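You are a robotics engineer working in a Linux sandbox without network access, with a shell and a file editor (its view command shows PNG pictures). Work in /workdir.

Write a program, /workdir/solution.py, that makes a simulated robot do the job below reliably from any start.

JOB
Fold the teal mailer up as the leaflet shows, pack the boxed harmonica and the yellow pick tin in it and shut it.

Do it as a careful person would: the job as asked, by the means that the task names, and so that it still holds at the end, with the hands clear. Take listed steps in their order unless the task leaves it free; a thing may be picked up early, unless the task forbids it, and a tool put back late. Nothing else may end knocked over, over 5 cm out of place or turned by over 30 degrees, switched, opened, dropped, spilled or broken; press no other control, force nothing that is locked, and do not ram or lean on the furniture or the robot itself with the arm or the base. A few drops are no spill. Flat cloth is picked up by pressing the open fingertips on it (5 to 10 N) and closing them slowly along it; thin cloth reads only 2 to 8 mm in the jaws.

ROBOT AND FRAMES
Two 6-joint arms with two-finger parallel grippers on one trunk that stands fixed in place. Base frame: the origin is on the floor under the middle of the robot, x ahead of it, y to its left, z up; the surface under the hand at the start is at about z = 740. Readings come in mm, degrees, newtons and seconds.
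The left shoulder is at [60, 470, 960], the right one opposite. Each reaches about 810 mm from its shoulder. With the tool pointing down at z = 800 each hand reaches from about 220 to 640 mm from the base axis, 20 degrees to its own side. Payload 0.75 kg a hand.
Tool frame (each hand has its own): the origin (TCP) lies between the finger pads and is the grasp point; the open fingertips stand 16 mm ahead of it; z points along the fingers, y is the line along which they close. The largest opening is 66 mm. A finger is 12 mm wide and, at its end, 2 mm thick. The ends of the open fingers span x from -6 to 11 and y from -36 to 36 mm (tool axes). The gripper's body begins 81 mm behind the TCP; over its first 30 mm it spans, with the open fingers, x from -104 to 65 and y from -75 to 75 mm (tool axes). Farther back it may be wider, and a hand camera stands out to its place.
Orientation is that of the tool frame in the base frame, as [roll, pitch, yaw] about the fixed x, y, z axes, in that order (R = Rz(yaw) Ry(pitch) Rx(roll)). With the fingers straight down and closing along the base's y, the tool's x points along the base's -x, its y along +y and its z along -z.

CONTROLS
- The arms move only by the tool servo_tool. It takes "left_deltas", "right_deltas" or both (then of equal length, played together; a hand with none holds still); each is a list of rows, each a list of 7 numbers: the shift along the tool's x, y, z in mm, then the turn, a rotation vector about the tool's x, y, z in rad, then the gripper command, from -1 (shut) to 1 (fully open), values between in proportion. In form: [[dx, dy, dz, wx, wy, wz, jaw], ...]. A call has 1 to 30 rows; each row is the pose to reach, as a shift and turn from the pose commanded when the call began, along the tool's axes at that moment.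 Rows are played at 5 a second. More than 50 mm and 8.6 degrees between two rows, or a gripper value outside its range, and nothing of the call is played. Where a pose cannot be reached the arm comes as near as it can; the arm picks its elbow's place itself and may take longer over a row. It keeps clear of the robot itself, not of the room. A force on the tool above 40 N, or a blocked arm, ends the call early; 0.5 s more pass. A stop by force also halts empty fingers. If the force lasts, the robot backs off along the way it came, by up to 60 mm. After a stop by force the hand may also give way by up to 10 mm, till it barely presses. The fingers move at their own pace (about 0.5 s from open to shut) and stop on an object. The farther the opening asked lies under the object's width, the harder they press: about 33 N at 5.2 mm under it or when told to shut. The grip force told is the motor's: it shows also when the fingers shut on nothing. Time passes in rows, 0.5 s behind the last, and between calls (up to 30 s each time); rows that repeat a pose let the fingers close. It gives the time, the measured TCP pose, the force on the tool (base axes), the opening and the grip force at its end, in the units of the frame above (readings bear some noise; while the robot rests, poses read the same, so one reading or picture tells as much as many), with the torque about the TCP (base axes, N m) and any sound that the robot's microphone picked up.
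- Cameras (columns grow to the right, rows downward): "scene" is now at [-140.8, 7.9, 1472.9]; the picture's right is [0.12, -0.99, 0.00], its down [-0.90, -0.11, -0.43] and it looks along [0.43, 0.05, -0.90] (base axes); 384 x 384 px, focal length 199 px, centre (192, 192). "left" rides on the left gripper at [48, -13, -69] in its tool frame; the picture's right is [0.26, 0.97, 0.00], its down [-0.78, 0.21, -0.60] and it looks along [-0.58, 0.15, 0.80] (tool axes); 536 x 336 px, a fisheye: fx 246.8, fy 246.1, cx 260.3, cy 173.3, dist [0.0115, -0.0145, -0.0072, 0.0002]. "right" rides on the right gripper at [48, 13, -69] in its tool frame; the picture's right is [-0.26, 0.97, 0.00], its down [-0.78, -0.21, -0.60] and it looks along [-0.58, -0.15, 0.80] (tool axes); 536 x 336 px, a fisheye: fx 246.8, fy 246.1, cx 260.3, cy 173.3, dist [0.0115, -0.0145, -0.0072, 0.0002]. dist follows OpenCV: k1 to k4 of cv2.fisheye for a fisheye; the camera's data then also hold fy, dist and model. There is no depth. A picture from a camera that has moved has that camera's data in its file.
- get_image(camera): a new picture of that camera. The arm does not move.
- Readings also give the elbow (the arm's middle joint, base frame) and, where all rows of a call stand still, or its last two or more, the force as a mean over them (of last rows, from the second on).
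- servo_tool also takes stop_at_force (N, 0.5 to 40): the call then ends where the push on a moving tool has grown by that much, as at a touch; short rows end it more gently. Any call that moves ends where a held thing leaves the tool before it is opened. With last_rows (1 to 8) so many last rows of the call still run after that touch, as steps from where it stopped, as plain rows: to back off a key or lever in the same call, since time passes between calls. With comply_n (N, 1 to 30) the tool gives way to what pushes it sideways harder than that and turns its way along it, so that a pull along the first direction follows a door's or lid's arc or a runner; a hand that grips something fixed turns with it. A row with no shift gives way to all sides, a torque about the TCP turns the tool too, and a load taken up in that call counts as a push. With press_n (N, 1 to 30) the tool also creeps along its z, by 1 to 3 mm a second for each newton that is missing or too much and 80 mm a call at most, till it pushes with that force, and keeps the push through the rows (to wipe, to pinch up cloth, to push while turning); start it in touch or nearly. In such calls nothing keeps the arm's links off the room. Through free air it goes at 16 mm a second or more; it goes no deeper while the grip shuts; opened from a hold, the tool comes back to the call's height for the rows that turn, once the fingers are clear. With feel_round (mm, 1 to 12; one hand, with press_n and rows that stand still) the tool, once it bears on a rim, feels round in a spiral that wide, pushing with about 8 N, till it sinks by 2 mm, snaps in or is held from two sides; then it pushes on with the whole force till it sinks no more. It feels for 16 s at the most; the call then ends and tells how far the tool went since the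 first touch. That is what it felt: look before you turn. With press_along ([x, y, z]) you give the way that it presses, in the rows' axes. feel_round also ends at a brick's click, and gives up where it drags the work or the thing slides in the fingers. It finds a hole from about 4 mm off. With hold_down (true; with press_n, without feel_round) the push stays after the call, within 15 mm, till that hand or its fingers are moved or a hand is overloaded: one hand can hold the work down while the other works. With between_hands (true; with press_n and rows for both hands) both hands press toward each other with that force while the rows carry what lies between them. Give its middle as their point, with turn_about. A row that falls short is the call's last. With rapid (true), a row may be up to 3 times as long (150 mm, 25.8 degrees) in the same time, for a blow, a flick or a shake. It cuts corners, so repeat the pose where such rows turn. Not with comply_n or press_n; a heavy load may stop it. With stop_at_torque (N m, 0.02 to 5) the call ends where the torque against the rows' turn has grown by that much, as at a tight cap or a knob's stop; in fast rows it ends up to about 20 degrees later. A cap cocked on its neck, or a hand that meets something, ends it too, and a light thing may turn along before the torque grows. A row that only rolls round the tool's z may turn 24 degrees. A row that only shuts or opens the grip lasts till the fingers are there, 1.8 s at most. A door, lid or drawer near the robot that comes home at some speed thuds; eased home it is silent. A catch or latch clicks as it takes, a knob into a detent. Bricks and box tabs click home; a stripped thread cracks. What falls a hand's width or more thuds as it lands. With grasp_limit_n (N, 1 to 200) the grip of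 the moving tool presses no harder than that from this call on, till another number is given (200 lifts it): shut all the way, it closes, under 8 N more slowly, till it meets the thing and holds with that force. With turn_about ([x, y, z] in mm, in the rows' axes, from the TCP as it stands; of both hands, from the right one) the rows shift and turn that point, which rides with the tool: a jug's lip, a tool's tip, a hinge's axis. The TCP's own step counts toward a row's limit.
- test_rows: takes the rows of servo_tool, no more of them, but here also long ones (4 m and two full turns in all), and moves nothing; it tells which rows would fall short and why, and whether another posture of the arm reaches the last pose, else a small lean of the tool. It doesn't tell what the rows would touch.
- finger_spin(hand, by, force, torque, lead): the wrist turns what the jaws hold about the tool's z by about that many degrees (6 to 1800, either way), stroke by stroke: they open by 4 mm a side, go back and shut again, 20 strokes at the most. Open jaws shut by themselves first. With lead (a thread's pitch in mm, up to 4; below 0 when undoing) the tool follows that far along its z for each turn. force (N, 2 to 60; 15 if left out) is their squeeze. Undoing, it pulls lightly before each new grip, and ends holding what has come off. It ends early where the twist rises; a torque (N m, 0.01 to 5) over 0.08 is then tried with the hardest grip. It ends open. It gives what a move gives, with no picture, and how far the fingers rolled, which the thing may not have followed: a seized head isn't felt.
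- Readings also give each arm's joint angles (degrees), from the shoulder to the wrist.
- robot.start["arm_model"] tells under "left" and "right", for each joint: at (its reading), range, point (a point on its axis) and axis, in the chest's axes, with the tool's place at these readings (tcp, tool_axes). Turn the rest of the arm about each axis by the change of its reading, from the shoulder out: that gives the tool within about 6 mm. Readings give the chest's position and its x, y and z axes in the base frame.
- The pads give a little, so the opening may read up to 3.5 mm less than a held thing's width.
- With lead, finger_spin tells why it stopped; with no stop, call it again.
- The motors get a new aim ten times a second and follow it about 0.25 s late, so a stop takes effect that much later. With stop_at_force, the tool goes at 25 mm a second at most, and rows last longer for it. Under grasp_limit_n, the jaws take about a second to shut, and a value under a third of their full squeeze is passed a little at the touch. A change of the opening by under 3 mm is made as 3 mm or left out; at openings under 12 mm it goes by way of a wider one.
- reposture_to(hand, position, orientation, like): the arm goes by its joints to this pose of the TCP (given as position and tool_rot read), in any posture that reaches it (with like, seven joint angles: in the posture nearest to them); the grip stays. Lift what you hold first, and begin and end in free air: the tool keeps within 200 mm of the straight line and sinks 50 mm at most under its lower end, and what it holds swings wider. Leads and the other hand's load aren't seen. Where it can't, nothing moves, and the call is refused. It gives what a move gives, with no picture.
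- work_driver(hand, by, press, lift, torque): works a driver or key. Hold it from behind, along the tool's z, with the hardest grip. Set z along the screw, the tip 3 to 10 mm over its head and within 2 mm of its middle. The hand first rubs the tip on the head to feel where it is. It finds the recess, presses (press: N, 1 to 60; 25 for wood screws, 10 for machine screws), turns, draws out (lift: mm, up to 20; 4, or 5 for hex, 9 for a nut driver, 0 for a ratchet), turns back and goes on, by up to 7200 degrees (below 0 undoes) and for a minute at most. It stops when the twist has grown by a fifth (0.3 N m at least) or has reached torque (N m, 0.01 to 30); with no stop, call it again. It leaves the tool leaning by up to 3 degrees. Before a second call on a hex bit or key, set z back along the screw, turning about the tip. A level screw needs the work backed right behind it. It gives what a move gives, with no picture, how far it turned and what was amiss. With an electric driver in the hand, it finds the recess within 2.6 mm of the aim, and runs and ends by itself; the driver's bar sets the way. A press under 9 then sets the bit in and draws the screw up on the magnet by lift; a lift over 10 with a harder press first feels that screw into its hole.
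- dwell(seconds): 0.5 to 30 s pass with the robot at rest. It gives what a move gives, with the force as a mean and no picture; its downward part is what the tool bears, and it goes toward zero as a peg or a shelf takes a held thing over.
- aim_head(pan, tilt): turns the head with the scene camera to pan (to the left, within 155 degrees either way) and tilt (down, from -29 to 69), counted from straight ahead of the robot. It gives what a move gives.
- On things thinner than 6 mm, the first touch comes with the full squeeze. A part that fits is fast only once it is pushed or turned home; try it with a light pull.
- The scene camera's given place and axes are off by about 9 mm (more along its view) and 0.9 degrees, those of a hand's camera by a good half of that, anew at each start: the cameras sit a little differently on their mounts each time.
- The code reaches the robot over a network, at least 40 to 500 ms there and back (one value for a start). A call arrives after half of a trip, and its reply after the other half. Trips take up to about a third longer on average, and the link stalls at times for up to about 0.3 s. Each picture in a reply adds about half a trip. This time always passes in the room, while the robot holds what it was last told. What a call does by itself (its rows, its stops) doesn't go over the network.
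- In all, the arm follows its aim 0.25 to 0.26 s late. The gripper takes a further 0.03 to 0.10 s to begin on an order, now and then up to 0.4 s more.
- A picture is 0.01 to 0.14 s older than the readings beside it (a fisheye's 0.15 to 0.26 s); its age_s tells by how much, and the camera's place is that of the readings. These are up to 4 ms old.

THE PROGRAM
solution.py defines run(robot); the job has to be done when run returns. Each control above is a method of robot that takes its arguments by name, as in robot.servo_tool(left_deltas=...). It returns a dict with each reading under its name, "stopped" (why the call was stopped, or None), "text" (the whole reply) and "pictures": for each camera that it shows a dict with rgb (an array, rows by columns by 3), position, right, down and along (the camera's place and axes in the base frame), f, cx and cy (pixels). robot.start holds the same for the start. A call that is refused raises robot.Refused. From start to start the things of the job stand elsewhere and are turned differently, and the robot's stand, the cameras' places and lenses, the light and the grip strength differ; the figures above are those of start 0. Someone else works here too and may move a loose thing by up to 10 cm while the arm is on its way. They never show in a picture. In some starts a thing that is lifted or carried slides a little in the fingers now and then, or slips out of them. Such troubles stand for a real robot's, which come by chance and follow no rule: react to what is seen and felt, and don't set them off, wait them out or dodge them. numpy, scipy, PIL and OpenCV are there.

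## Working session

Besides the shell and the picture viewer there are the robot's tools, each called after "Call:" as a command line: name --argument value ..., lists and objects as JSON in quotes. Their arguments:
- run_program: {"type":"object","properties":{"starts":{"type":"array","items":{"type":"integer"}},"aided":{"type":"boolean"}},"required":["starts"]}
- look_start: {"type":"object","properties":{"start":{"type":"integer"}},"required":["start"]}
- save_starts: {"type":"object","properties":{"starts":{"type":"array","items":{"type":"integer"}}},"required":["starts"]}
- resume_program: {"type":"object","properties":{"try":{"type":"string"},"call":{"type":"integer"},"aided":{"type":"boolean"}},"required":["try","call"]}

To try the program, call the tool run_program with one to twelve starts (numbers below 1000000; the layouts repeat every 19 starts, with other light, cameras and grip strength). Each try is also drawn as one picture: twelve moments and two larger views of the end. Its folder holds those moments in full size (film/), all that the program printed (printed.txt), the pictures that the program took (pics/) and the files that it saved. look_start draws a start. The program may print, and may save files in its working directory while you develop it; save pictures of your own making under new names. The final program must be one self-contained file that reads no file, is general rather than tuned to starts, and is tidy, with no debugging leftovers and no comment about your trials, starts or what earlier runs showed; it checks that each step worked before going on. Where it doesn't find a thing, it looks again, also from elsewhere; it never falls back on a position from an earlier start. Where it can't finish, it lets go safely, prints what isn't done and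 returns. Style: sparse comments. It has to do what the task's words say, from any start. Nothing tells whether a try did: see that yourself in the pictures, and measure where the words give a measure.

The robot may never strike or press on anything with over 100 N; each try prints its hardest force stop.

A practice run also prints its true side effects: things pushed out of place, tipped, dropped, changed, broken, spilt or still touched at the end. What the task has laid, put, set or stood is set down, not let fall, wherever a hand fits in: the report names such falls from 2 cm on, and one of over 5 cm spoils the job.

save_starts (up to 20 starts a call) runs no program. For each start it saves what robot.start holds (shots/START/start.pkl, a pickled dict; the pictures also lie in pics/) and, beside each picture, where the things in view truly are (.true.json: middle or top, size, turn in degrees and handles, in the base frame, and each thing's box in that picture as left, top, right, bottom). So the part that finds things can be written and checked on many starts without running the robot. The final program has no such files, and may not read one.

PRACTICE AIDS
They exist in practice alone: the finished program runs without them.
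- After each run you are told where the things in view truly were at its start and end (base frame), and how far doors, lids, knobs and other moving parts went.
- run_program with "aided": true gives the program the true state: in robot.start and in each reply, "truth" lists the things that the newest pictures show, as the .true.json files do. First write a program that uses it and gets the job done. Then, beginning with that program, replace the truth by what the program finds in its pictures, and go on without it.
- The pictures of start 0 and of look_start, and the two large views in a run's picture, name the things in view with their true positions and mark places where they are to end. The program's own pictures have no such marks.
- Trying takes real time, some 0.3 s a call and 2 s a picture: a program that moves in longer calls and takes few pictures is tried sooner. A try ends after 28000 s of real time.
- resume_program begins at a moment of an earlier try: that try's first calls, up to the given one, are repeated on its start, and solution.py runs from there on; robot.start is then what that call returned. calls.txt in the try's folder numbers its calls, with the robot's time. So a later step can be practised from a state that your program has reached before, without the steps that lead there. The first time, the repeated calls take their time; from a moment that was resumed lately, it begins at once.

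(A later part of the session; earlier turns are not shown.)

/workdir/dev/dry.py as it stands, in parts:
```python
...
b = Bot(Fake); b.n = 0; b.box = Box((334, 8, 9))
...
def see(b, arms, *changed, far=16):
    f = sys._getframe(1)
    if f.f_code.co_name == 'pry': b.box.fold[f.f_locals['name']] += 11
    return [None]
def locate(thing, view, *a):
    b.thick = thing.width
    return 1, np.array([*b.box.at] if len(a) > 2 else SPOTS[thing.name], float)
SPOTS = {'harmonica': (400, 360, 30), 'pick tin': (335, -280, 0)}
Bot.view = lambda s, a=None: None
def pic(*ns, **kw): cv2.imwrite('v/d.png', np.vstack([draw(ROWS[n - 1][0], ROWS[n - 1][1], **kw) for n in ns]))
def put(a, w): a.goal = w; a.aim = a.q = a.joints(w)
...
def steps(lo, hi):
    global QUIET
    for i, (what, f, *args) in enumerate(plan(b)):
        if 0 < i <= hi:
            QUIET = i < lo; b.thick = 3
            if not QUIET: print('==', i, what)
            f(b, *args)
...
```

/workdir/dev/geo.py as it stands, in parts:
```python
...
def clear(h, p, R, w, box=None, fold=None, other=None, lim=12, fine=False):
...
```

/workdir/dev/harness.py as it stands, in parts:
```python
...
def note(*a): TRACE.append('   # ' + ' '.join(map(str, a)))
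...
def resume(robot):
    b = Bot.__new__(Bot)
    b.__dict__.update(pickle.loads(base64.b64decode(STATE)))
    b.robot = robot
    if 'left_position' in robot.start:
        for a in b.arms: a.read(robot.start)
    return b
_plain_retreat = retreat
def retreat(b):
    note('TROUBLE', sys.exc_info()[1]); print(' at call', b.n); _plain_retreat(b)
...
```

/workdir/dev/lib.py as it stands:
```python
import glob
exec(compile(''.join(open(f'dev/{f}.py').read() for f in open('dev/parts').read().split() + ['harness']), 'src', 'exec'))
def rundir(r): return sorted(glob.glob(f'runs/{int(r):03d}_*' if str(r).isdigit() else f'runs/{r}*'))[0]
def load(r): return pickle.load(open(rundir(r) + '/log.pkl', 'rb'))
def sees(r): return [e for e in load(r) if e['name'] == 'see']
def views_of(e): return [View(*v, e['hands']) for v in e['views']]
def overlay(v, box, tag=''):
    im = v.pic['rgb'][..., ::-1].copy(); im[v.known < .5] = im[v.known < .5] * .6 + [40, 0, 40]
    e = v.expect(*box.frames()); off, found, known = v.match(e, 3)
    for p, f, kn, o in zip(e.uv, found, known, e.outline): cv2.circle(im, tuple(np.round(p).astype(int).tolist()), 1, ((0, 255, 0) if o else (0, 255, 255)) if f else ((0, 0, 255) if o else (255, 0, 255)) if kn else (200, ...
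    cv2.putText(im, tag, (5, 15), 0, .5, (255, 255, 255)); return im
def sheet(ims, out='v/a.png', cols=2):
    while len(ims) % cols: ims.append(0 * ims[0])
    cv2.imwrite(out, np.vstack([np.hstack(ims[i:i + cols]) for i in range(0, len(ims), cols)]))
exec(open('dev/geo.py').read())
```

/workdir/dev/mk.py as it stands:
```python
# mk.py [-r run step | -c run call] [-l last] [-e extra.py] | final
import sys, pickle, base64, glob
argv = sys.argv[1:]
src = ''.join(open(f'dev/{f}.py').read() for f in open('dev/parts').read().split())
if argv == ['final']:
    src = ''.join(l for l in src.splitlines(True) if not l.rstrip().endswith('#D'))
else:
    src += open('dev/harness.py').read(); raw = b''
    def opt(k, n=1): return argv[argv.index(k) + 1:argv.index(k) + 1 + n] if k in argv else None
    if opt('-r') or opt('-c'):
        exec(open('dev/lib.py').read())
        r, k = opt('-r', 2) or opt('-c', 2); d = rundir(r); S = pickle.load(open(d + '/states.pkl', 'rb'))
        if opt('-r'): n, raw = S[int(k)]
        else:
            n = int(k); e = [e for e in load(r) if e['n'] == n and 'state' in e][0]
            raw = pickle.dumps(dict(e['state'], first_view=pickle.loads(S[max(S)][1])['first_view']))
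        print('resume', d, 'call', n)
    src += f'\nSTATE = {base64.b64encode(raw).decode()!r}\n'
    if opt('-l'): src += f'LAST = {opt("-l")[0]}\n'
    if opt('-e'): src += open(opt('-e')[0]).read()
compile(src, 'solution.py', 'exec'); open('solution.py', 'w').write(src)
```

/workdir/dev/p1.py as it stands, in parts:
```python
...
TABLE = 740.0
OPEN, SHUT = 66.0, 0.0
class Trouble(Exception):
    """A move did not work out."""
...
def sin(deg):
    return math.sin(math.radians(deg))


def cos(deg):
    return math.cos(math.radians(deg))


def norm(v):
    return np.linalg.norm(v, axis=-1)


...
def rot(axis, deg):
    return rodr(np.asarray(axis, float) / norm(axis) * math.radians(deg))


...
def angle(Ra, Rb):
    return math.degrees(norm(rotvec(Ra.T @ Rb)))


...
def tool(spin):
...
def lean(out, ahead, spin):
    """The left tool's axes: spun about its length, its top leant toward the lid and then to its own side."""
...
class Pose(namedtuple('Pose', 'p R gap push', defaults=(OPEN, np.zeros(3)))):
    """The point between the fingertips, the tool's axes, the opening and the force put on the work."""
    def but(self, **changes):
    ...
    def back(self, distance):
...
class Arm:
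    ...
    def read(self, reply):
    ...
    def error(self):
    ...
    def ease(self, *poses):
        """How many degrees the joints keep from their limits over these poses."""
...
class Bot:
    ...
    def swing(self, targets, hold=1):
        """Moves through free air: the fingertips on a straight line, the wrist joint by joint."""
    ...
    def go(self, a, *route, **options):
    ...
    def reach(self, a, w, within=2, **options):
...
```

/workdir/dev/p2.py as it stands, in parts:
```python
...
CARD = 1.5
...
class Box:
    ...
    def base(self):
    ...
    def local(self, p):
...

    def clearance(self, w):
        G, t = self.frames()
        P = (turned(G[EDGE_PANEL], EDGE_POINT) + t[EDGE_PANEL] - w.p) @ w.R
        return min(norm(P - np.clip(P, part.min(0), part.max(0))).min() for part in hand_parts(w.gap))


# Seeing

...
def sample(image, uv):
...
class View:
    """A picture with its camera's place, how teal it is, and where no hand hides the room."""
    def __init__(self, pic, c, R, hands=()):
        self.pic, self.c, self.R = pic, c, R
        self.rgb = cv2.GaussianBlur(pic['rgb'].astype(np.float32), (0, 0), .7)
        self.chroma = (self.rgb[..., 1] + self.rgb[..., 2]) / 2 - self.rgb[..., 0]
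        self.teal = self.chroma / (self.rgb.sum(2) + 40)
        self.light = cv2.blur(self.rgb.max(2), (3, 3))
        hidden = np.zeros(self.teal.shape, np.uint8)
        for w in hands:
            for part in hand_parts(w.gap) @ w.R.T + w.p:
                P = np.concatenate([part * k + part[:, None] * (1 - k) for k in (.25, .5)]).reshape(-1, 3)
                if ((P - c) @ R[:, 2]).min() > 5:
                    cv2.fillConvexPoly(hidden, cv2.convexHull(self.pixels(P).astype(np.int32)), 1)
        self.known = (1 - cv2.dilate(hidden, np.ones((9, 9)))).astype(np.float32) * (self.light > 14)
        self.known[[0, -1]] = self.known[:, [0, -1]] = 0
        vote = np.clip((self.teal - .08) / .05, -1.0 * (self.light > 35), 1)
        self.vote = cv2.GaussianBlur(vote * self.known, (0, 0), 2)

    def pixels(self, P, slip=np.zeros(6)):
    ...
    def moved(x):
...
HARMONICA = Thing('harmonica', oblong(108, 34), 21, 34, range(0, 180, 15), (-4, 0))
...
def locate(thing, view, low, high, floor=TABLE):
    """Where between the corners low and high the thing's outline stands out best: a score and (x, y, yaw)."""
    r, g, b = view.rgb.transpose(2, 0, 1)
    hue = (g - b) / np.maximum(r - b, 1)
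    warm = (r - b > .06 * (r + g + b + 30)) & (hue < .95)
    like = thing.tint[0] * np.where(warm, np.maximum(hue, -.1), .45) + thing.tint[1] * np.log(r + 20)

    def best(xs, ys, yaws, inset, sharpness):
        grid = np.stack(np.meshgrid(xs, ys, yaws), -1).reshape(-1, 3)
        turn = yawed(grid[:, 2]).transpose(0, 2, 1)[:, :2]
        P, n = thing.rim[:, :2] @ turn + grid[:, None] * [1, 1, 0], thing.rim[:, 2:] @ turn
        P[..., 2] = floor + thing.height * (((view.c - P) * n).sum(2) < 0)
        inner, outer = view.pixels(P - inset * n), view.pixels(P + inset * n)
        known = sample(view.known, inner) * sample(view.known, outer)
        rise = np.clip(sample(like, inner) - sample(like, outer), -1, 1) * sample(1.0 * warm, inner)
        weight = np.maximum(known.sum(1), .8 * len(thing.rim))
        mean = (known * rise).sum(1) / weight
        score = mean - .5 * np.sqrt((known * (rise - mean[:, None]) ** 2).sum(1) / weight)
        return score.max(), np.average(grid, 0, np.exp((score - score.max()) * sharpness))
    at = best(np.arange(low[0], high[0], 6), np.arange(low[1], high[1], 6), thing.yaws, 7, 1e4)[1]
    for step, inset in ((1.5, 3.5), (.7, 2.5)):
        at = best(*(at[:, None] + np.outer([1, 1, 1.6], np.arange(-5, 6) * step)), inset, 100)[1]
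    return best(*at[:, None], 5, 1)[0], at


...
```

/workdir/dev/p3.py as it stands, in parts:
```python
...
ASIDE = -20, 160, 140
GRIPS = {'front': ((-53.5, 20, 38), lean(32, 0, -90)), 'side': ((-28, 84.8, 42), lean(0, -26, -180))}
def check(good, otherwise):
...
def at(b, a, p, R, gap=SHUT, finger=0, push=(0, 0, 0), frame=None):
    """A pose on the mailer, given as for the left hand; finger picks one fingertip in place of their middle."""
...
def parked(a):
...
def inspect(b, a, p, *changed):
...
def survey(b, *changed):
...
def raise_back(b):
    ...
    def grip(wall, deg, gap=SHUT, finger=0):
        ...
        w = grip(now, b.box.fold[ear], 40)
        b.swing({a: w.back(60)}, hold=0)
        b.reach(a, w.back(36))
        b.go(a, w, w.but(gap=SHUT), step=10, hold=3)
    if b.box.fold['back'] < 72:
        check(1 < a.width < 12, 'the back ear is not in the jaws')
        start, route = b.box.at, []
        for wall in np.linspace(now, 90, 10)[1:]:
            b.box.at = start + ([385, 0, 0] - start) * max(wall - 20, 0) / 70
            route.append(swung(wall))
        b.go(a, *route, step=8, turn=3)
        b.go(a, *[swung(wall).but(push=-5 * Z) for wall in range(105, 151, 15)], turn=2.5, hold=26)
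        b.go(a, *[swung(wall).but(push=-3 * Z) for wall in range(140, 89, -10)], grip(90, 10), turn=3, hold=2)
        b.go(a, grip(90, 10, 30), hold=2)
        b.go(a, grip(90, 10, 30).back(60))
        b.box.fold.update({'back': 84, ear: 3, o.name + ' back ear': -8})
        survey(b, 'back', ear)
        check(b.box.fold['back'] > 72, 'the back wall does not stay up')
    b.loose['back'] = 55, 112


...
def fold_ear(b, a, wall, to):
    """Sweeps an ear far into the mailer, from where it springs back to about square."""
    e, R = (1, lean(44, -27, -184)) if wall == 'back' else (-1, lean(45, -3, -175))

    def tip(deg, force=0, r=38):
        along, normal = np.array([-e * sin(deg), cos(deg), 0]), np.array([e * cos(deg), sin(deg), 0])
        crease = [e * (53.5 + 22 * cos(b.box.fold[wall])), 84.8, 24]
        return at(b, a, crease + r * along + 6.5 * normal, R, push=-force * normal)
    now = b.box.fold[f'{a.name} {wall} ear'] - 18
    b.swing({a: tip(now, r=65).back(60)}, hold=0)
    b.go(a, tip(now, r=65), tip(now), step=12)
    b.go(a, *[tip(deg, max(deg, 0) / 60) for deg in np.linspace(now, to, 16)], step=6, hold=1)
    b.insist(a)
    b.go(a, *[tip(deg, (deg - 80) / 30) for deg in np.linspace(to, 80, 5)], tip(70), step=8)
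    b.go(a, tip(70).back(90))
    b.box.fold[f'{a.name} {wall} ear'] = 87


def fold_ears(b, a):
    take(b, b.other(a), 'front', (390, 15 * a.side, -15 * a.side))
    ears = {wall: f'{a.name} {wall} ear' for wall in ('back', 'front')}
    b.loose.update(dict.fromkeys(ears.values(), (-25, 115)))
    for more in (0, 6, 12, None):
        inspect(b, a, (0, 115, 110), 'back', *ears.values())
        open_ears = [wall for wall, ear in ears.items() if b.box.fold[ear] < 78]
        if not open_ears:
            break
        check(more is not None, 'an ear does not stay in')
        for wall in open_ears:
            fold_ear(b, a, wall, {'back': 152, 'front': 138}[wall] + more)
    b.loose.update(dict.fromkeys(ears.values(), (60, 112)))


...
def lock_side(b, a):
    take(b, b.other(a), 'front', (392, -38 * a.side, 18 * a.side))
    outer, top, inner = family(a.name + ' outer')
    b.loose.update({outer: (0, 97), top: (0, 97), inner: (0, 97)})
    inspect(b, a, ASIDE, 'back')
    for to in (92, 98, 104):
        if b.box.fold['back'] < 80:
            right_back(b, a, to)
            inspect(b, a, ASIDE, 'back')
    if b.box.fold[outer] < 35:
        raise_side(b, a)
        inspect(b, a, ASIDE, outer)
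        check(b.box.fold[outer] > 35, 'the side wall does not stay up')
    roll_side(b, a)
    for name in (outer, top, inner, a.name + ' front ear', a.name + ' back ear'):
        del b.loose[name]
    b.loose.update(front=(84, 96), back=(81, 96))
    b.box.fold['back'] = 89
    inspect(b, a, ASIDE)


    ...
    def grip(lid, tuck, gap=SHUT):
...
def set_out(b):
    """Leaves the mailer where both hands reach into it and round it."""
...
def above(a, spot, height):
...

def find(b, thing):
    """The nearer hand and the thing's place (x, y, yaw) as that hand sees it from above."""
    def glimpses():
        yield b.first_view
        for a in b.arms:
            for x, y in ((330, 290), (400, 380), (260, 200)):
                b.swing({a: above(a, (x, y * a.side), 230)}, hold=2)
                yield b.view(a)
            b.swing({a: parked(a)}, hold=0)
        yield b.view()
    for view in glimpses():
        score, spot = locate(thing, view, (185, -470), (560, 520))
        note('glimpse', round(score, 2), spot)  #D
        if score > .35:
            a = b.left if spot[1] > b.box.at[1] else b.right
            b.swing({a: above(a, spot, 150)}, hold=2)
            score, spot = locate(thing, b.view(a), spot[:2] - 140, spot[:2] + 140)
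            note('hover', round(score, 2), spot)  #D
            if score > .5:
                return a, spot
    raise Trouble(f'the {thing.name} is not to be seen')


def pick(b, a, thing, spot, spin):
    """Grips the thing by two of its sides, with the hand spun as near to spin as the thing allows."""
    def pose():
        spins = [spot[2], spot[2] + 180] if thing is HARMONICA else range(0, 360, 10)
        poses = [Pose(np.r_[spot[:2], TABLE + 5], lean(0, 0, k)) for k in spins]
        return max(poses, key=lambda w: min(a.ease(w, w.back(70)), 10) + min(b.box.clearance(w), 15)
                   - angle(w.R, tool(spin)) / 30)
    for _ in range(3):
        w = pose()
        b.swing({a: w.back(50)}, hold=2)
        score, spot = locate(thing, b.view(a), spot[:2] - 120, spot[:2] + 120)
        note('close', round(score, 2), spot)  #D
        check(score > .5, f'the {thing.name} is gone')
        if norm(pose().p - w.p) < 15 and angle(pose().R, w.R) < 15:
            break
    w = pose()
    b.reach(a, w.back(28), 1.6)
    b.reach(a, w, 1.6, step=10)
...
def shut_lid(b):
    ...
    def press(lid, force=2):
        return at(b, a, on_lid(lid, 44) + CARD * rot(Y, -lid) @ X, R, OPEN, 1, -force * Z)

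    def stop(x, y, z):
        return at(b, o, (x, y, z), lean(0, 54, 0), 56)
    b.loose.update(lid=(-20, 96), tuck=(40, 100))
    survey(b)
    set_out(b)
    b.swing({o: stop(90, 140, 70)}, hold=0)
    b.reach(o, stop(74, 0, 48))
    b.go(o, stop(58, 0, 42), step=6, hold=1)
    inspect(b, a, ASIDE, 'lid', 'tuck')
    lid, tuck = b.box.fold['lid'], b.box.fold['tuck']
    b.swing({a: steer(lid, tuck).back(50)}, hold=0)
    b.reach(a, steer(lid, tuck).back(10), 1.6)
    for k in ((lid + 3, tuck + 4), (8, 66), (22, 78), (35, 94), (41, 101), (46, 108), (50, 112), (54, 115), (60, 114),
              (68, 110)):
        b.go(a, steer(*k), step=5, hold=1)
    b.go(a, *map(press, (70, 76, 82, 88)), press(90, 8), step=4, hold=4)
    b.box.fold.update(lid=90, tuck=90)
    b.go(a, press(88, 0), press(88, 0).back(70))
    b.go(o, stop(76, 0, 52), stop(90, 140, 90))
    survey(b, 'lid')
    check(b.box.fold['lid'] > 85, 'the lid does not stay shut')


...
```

```bash
cd /workdir && cat > /tmp/t.py <<'EOF'
QUIET=True
steps(99,3)
import copy
S=copy.deepcopy(b.box)
a=b.right
Q=[]
src=open('dev/p3.py').read()
def rep(w): 
    c=clear('right',*w[:3],b.box,None,b.left.goal[:3],lim=10); return round(a.ease(w)),{k:v for k,v in c.items() if 'BASK' in k or k[0]!='f' and k!='JOINT'}
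for to in ((390,-15,15),(390,15,15),(385,25,15),(385,25,25),(390,15,5)):
    b.box=copy.deepcopy(S); b.box.at=np.array(to,float); put(b.left,at(b,b.left,*GRIPS['front'])); print(to, round(b.left.ease(b.left.goal)))
    for wall in ('back','front'):
        e, R = (1, lean(44, -27, -184)) if wall == 'back' else (-1, lean(45, -3, -175))
        def tip(deg, force=0, r=38):
            along, normal = np.array([-e * sin(deg), cos(deg), 0]), np.array([e * cos(deg), sin(deg), 0])
            crease = [e * (53.5 + 22 * cos(b.box.fold[wall])), 84.8, 24]
            return at(b, a, crease + r * along + 6.5 * normal, R, push=-force * normal)
        print('  ',wall,rep(tip(-30,r=65).moved(55*Z)),rep(tip(-30,r=65)),rep(tip(-30)),rep(tip(70).back(20).moved(70*Z)),round(a.ease(tip(100),tip(150))))
EOF
python3 dev/dry.py "$(cat /tmp/t.py)"
```

```text
(390, -15, 15) 15
   back (28, {}) (27, {}) (26, {}) (24, {}) 21
   front (31, {'rail/BASKET': 18}) (40, {'rail/BASKET': 4, 'body/BASKET': 21}) (39, {}) (15, {}) 25
(390, 15, 15) 13
   back (25, {}) (25, {}) (23, {}) (21, {}) 18
   front (27, {}) (39, {}) (35, {}) (11, {}) 20
(385, 25, 15) 12
   back (24, {}) (24, {}) (22, {}) (20, {}) 17
   front (27, {}) (38, {}) (35, {}) (10, {}) 19
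(385, 25, 25) 8
   back (31, {}) (33, {}) (30, {}) (30, {}) 24
   front (25, {}) (34, {}) (30, {}) (11, {}) 17
(390, 15, 5) 20
   back (17, {}) (20, {}) (18, {}) (13, {}) 15
   front (31, {}) (32, {}) (30, {}) (11, {}) 24
```

```bash
cd /workdir && python3 - <<'EOF'
s=open('dev/p3.py').read()
def rep(a,b,n=1):
    global s
    assert s.count(a)==n, (a, s.count(a))
    s=s.replace(a,b)
rep("(390, 15 * a.side, -15 * a.side)","(388, 15, -14 * a.side)")
rep("b.swing({a: tip(now, r=65).back(60)}, hold=0)","b.swing({a: tip(now, r=65).moved(55 * Z)}, hold=0)")
rep("b.go(a, tip(70).back(90))\n    b.box.fold[f","b.go(a, tip(70).back(30), tip(70).back(40).moved(50 * Z))\n    b.box.fold[f")
rep("(392, -38 * a.side, 18 * a.side)","(392, 4 - 42 * a.side, 18 * a.side)")
rep("([385, 0, 0] - start)","([385, 16 - 16 * a.side, 0] - start)")
rep("b.go(a, grip(90, 10, 30).back(60))","b.go(a, grip(90, 10, 30).back(25), grip(90, 10, 30).back(35).moved(60 * Z))")
rep("b.swing({o: stop(90, 140, 70)}, hold=0)","b.swing({o: stop(100, 60, 100)}, hold=0)")
rep("b.go(o, stop(76, 0, 52), stop(90, 140, 90))","b.go(o, stop(76, 0, 52), stop(100, 60, 100))")
open('dev/p3.py','w').write(s)
EOF
python3 dev/dry.py 'FING=True; LIM=5; steps(3,6)' | grep -E 'BASKET|plate|==|JOINT|fold_ear' | cut -c1-200; python3 dev/dry.py 'FING=True; LIM=8; steps(12,12)' | grep -E ' (r|lr) ' | cut -c1-200;  echo; python3 dev/dry.py 'LIM=5; b.box=Box((326,-40,-30)); steps(1,2)' | cut -c1-200
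```

```text
== 3 fold the left ears in
56 fold_ear:1133 l 8 {'l:f+/left back ear': -7, 'l:f-/left back ear': -4}
57 fold_ear:1134 l 32 {'l:f+/left back ear': -7, 'l:f-/left back ear': -5}
64 fold_ear:1133 l 8 {'l:f+/left front ear': 3}
65 fold_ear:1134 l 32 {'l:f+/left front ear': -6, 'l:f-/left front ear': -4}
== 4 fold the right ears in
84 fold_ear:1133 r 8 {'r:f+/right back ear': -6, 'r:f-/right back ear': -7}
85 fold_ear:1134 r 32 {'r:f+/right back ear': -6, 'r:f-/right back ear': -7}
92 fold_ear:1133 r 8 {'r:f-/right front ear': 3}
93 fold_ear:1134 r 32 {'r:f-/right front ear': -6, 'r:f+/right front ear': -4}
== 5 raise, roll and lock the right side wall
106 raise_side:1177 r 3 {'r:mount/BASKET': 20}
107 raise_side:1178 r 5 {'r:mount/BASKET': 25}
== 6 raise, roll and lock the left side wall
259 shut_lid:1443 r 4 {'r:f+/back': 1, 'r:f-/back': 1}

== 1 raise the front wall
16 raise_front:1064 l 28 {'l:f+/ocam': 4}
17 raise_front:1065 l 61 {'l:f+/ocam': 7, 'l:f+/of+': 9}
18 raise_front:1066 l 17 {'l:f+/of+': 11}
== 2 raise the back wall
45 raise_back:1114 r 4 {'r:mount/BASKET': 16}
```

```bash
cd /workdir && awk '/== 12/,/TROUBLE/' runs/055_start3/trace.txt | cut -c1-170; sed -n '/^42[0-9] /p;/^43[0-2] /p' runs/055_start3/trace.txt | cut -c1-400; grep -A3 '^42[12] ' runs/055_start3/trace.txt | head -0
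```

```text
== 12 shut the lid (after call 435)
436 survey:926 l3:-140,290,241 e-2,-1,1 w65.9 r3:153,-213,237 e0,-2,-3 w65.5
437 survey:927 pic left
438 survey:927 pic right
   # see 2 far16 360/368 305,-31,-30 jump 1,0,0 err 7,-2,0
439 shut_lid:1441 r22:92,-140,70 e2,0,0 w55.8
440 shut_lid:1442 r7:74,-1,49 e0,-1,1 w55.8
441 shut_lid:1443 r4:59,0,38 e1,0,-4 w55.8
442 shut_lid:1444 l9:-18,161,141 e2,1,1 w65.9
443 shut_lid:1444 pic left
   # see 1 far16 157/160 306,-31,-30 jump 1,0,0 err 8,-2,0 *lid=-5(-5) *tuck=54(55)
444 shut_lid:1446 l12:47,26,234 e-1,1,1 w24.2
445 shut_lid:1447 l3:56,16,194 e0,2,0 w24.2
446 settle:342 l1:54,17,193 e-1,2,-1 w24.2
447 settle:342 l1:55,17,193 e-1,2,-1 w24.2
448 settle:342 l1:55,16,193 e-1,1,-1 w24.2
449 shut_lid:1450 l4:51,16,183 e1,3,0 w24.2 lid=-3 tuck=68
450 shut_lid:1450 l6:30,15,176 e1,3,0 w24.2 B=91 lid=6 tuck=75
451 shut_lid:1450 l8:7,15,162 e3,3,3 w24.2 lid=18 tuck=84
452 shut_lid:1450 l7:-11,15,141 e1,3,5 w28.1 lid=31 tuck=95
453 shut_lid:1450 l4:-18,12,125 e-2,0,-1 w28.5 box=299/-31/-30/0/0 harm=318/-43/753/-119/0 lid=44 tin=282/-20/761/-110/25 tuck=99
454 shut_lid:1450 l3:-22,11,111 e-4,-1,-5 w31.6 box=300/-33/-30/0/0 harm=319/-44/753/-119/0 lid=53 tin=283/-21/751/-110/0 tuck=101
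455 shut_lid:1450 l3:-24,11,105 e-5,-2,-5 w32.0 box=301/-34/-30/0/0 harm=320/-45/753/-119/0 lid=58 tin=284/-22/751/-110/0 tuck=98
456 shut_lid:1450 l3:-26,10,98 e-6,-3,-6 w32.4 box=302/-35/-31/0/0 harm=321/-47/753/-120/0 lid=63 tin=285/-23/751/-110/0 tuck=94
457 shut_lid:1450 l3:-28,10,89 e-6,-3,-5 w36.3 lid=69 tuck=86
458 shut_lid:1450 l4:-29,10,75 e-6,-3,-6 w47.2 box=302/-36/-31/0/0 lid=79 tuck=70
459 shut_lid:1451 l16:-36,12,63 e3,1,5 w65.5 box=299/-34/-30/0/0 harm=319/-45/753/-119/0 lid=87 tin=282/-22/751/-110/0 tuck=38
460 shut_lid:1453 l5:-53,29,125 e-2,2,-3 w65.5 box=299/-33/-30/0/0 harm=318/-45/753/-119/0 lid=50 tin=282/-21/751/-110/0 tuck=51
461 shut_lid:1454 r7:93,-138,87 e3,2,-3 w55.8
462 survey:926 l24:-141,289,241 e-1,-1,1 w65.5 r24:151,-213,239 e1,0,-1 w65.5
463 survey:927 pic left
464 survey:927 pic right
   # see 2 far16 275/304 307,-35,-30 jump 0,-4,0 err 8,-2,0 *lid=48(50) tuck=89(51)
   # TROUBLE the lid does not stay shut
420 settle:342 r1:139,-183,32 e0,-1,-1 w65.9
421 settle:342 r1:139,-184,32 e0,-1,-1 w65.9
422 pick:1375 r4:139,-184,5 e-1,-1,0 w65.9
423 pick:1376 r5:138,-186,4 e-1,-3,-1 w48.8 tin=327/-259/748/-106/0
424 pack:1404 r4:139,-182,29 e0,1,-1 w48.8 tin=329/-256/774/-106/0
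425 pack:1406 r5:19,-185,29 e9,0,-1 w48.8 tin=223/-200/774/-107/0 TEXT ["right hand out of reach, approached as far as the arm can: row 5 (row 5: the arm would meet the robot's body; short by 9.0 mm and 0.0 degrees)"]
426 pack:1408 r4:-11,-135,80 e9,0,0 w48.8 tin=222/-141/824/-106/8
427 pack:1409 r7:-15,1,80 e9,1,2 w48.8 tin=285/-21/824/-106/8
428 settle:342 r1:-24,0,77 e0,0,-1 w48.8 tin=277/-17/821/-106/8
429 pack:1411 r11:-20,1,16 e-1,1,8 w48.8 tin=281/-18/761/-110/25
430 pack:1412 r4:-20,2,16 e-1,2,8 w58.5
431 pack:1413 r8:-22,0,75 e2,0,-3 w58.5
432 look_inside:1381 r18:-37,-11,117 e1,-1,-3 w65.5
```

```bash
cd /workdir && python3 - <<'EOF'
s=open('dev/p3.py').read()
def rep(a,b,n=1):
    global s
    assert s.count(a)==n, (a, s.count(a))
    s=s.replace(a,b)
a=s.index("def find(b, thing)"); z=s.index("def retreat(b)")
s=s[:a]+'''def find(b, thing):
    """The nearer hand, the thing's place (x, y, yaw) and that hand's view of it from above."""
    def glimpses():
        yield b.first_view
        for a in b.arms:
            for x, y in ((330, 290), (400, 380), (260, 200)):
                b.swing({a: above(a, (x, y * a.side), 230)}, hold=2)
                yield b.view(a)
            b.swing({a: parked(a)}, hold=0)
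        yield b.view()
    for view in glimpses():
        score, spot = locate(thing, view, (185, -470), (560, 520))
        note('glimpse', round(score, 2), spot)  #D
        a = b.left if spot[1] > b.box.at[1] else b.right
        for _ in range(3 * (score > .35)):
            b.swing({a: above(a, spot, 150)}, hold=2)
            view, guess = b.view(a), spot
            score, spot = locate(thing, view, guess[:2] - 140, guess[:2] + 140)
            note('hover', round(score, 2), spot)  #D
            if score < .5:
                break
            if norm((spot - guess)[:2]) < 25:
                return a, spot, view
    raise Trouble(f'the {thing.name} is not to be seen')


def pick(b, a, thing, spot, view, spin):
    """Grips the thing by two of its sides, with the hand spun so that its low parts stay over the bare table."""
    def merit(w):
        P = np.array([(x, y, 0) for x in (-25, 0, 25) for y in (-80, -60, 60, 80)]
                     + [(x, y, 0) for x in (60, 80) for y in (-30, 0, 30)]) @ w.R.T + w.p
        bare = sample(np.maximum(view.warm, 1 - view.known), view.pixels(P)).sum()
        return min(a.ease(w, w.back(60)), 10) + bare - angle(w.R, tool(spin)) / 60

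    def pose(turn):
        return Pose(np.r_[spot[:2], TABLE + 5], tool(turn + spot[2] * (thing is HARMONICA)))
    turn = max(range(0, 360, 180 if thing is HARMONICA else 15), key=lambda turn: merit(pose(turn)))
    b.swing({a: pose(turn).back(50)}, hold=2)
    guess, (score, spot) = spot, locate(thing, b.view(a), spot[:2] - 40, spot[:2] + 40)
    note('close', round(score, 2), spot, 'turn', turn)  #D
    spot[2] = guess[2] + (spot[2] - guess[2] + 90) % 180 - 90
    check(score > .5 and norm((spot - guess)[:2]) < 20, f'the {thing.name} has been moved')
    b.reach(a, pose(turn).back(28), 1.6)
    b.reach(a, pose(turn), 1.6, step=10)
    b.go(a, pose(turn).but(gap=SHUT), hold=4, grasp_limit_n=16)


def look_inside(b, a, thing):
    """The thing's place in the mailer's frame, if it lies in there."""
    b.swing({a: at(b, a, (-38, 10, 120), lean(0, -15, -90), OPEN)}, hold=2)
    view = see(b, [a], far=8)[0]
    score, spot = locate(thing, view, b.box.at[:2] - 60, b.box.at[:2] + 60, TABLE + 2 * CARD)
    p = b.box.local(np.r_[spot[:2], TABLE])
    note('inside', thing.name, round(score, 2), p, round(spot[2] - b.box.at[2]))  #D
    return p if score > .3 and abs(p[0]) < 45 and abs(p[1]) < 70 else None


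def nudge(b, a):
    """Pushes the harmonica against the back wall, which leaves room for the tin."""
    def tips(x, z, gap=24):
        return at(b, a, (x, 0, z), lean(0, -15, -180), gap)
    b.swing({a: tips(-24, 80)}, hold=0)
    b.go(a, tips(-16, 40), tips(-10, 13), tips(11, 13), step=7, hold=3)
    b.go(a, tips(-10, 18), tips(-24, 80), step=12)


def pack(b, thing):
    set_out(b)
    a, spot, view = find(b, thing)
    if thing is HARMONICA:
        spin, route = -90, [(-15, 185, 32, 10), (-28, 160, 90, 24), (-24, 0, 85, 24), (3, 0, 50, 24), (20, 0, 22, 24),
                            (23, 0, 13, 22)]
    else:
        spin, route = -180, [(28, 180, 30, 0), (-12, 135, 80, 8), (-24, 0, 78, 8), (-19, 0, 40, 3), (-17, 0, 8, 0)]
    pick(b, a, thing, spot, view, b.box.at[2] + a.side * spin)
    route = [at(b, a, p, lean(0, -tilt, spin)) for *p, tilt in route]

    def holds():
        check(abs(a.width - thing.width) < 6, f'the {thing.name} is not in the jaws')
    holds()
    b.go(a, a.goal.back(25), step=10, hold=1)
    holds()
    b.swing({a: route[0]}, hold=0)
    holds()
    b.go(a, route[1])
    b.reach(a, route[2], 1.6)
    holds()
    b.go(a, *route[3:], step=8, hold=1)
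    b.go(a, route[-1].but(gap=thing.width + 8), hold=3, grasp_limit_n=200)
    b.go(a, *[w.but(gap=thing.width + 8) for w in route[-2:1:-1]], step=10)
    if thing is HARMONICA:
        nudge(b, a)
    inside = look_inside(b, a, thing)
    b.go(a, at(b, a, (-30, 140, 120), lean(0, -15, -90), OPEN))
    b.swing({a: parked(a)})
    check(inside is not None, f'the {thing.name} is not in the mailer')


def shut_lid(b):
    """One hand backs the mailer; the other steers the tuck flap in behind the front wall and presses the lid down."""
    a, o, R = b.left, b.right, lean(14, -20, -90)

    def on_lid(lid, short=0):
        return [53.5, 12, 62.6] + (103.9 - short) * rot(Y, -lid) @ Z

    def steer(lid, tuck):
        """The front fingertip on the tuck flap and the rear one, where it can reach, on the lid."""
        out, across = rot(Y, -lid) @ X, rot(Y, -lid - tuck) @ Z
        front = on_lid(lid) + 40 * across + CARD * np.cross(Y, across)
        gap = ((on_lid(lid) - front) @ out + CARD) / (R[:, 1] @ out)
        return at(b, a, front, R, np.clip(gap, 24, OPEN), -1, np.clip(lid / 50, 0, 1) * np.array([1, 0, -1.5]))

    def press(lid, force=2):
        return at(b, a, on_lid(lid, 40) + CARD * rot(Y, -lid) @ X, R, OPEN, 1, -force * Z)

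    def stop(x, y, z):
        return at(b, o, (x, y, z), lean(0, 54, 0), 56)
    b.loose.update(lid=(-20, 96), tuck=(40, 125))
    survey(b)
    set_out(b)
    b.swing({o: stop(100, 60, 100)}, hold=0)
    b.reach(o, stop(74, 0, 48))
    b.go(o, stop(54, 0, 42), step=5, hold=2)
    inspect(b, a, ASIDE, 'lid', 'tuck')
    lid, tuck, ahead = b.box.fold['lid'], b.box.fold['tuck'], b.box.base()[0][:, 0]
    b.swing({a: steer(lid, tuck).back(40)}, hold=0)
    b.reach(a, steer(lid, tuck).back(10), 1.6)
    lag = 0 * Z
    for k in ((lid + 3, tuck + 4), (8, 68), (22, 82), (33, 96), (40, 106), (45, 112), (50, 116), (55, 116), (60, 114),
              (64, 111)):
        backed = o.pose().p
        b.go(a, steer(*k).moved(lag), step=5, hold=1)
        lag = np.clip(lag + .6 * (lag - a.error() - lag - lag), -6, 6)
        b.box.at += ahead * (ahead @ (o.pose().p - backed))
        if k[0] in (45, 55, 64):  #D
            b.go(a, a.goal, hold=1); old = copy.deepcopy(b.box); b.box.fold.update(lid=k[0], tuck=k[1])  #D
            with suppress(Trouble): see(b, [a], far=0)  #D
            b.box = old  #D
    b.go(a, *map(press, (66, 72, 80, 88)), press(90, 8), step=4, hold=4)
    b.box.fold.update(lid=90, tuck=90)
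    b.go(a, press(88, 0), press(88, 0).back(70))
    b.go(o, stop(76, 0, 52), stop(100, 60, 100))
    survey(b, 'lid')
    check(b.box.fold['lid'] > 85, 'the lid does not stay shut')


'''+s[z:]
rep("lag = np.clip(lag + .6 * (lag - a.error() - lag - lag), -6, 6)","lag = np.clip(.5 * lag - .5 * a.error(), -6, 6)")
open('dev/p3.py','w').write(s)
s=open('dev/p2.py').read()
rep('''    r, g, b = view.rgb.transpose(2, 0, 1)
    hue = (g - b) / np.maximum(r - b, 1)
    warm = (r - b > .06 * (r + g + b + 30)) & (hue < .95)
    like = thing.tint[0] * np.where(warm, np.maximum(hue, -.1), .45) + thing.tint[1] * np.log(r + 20)
''','''    like = thing.tint[0] * view.hue + thing.tint[1] * np.log(view.rgb[..., 0] + 20)
''')
rep("sample(1.0 * warm, inner)","sample(view.warm, inner)")
rep('''        self.chroma = (self.rgb[..., 1] + self.rgb[..., 2]) / 2 - self.rgb[..., 0]
        self.teal = self.chroma / (self.rgb.sum(2) + 40)
''','''        r, g, b = self.rgb.transpose(2, 0, 1)
        self.chroma, hue = (g + b) / 2 - r, (g - b) / np.maximum(r - b, 1)
        self.teal = self.chroma / (r + g + b + 40)
        self.warm = np.float32((r - b > .06 * (r + g + b + 30)) & (hue < .95))
        self.hue = np.where(self.warm, np.maximum(hue, -.1), .45)
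''')
a=s.index("    def clearance(self"); z=s.index("# Seeing")
s=s[:a].rstrip()+"\n\n\n"+s[z:]
open('dev/p2.py','w').write(s)
s=open('dev/dry.py').read()
rep("Bot.view = lambda s, a=None: None","class FV: warm = known = np.ones((9, 9)); pixels = staticmethod(lambda P: P[:, :2] * 0)\nBot.view = lambda s, a=None: FV")
open('dev/dry.py','w').write(s)
s=open('dev/harness.py').read()
rep("    b.robot = robot\n","    b.robot = robot\n    if b.first_view: v = b.first_view; b.first_view = View(v.pic, v.c, v.R); b.first_view.known = v.known\n")
open('dev/harness.py','w').write(s)
EOF
python3 dev/dry.py 'FING=True; LIM=6; steps(10,12)' | grep -vE 'take|release' | cut -c1-200; python3 dev/mk.py -r 055_start3 10
```

```text
== 10 pack the harmonica
236 pack:1418 l 4 {'l:f-/base': 1, 'l:f-/front': 1}
237 pack:1419 l 10 {'l:f-/front': 0}
239 nudge:1392 l 16 {'l:f+/front': 1, 'l:f-/front': 1, 'l:mount/plate': 4}
== 11 pack the pick tin
246 pick:1372 r 2 {'r:cam/BASKET': 23}
247 pick:1373 r 4 {'r:cam/BASKET': 0}
248 pick:1374 r 5 {'r:f+/BASKET': 18, 'r:cam/BASKET': 0}
249 pack:1410 r 4 {'r:f+/BASKET': 19, 'r:cam/BASKET': 3}
250 pack:1412 r 5 {'r:cam/BASKET': 20}
252 pack:1415 r 7 {'r:cam/tuck': 5}
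== 12 shut the lid
262 shut_lid:1452 r 7 {'r:f+/back': -3, 'r:f-/back': -1}
265 shut_lid:1456 l 3 {'l:f-/tuck': -1}
266 shut_lid:1461 l 4 {'l:f-/tuck': -3}
267 shut_lid:1461 l 8 {'l:f+/tuck': -3}
268 shut_lid:1461 l 9 {'l:f+/tuck': -4}
279 shut_lid:1468 l 19 {'l:f-/front': 2}
280 shut_lid:1470 l 5 {'l:f+/lid': 0}
resume runs/055_start3 call 382
```

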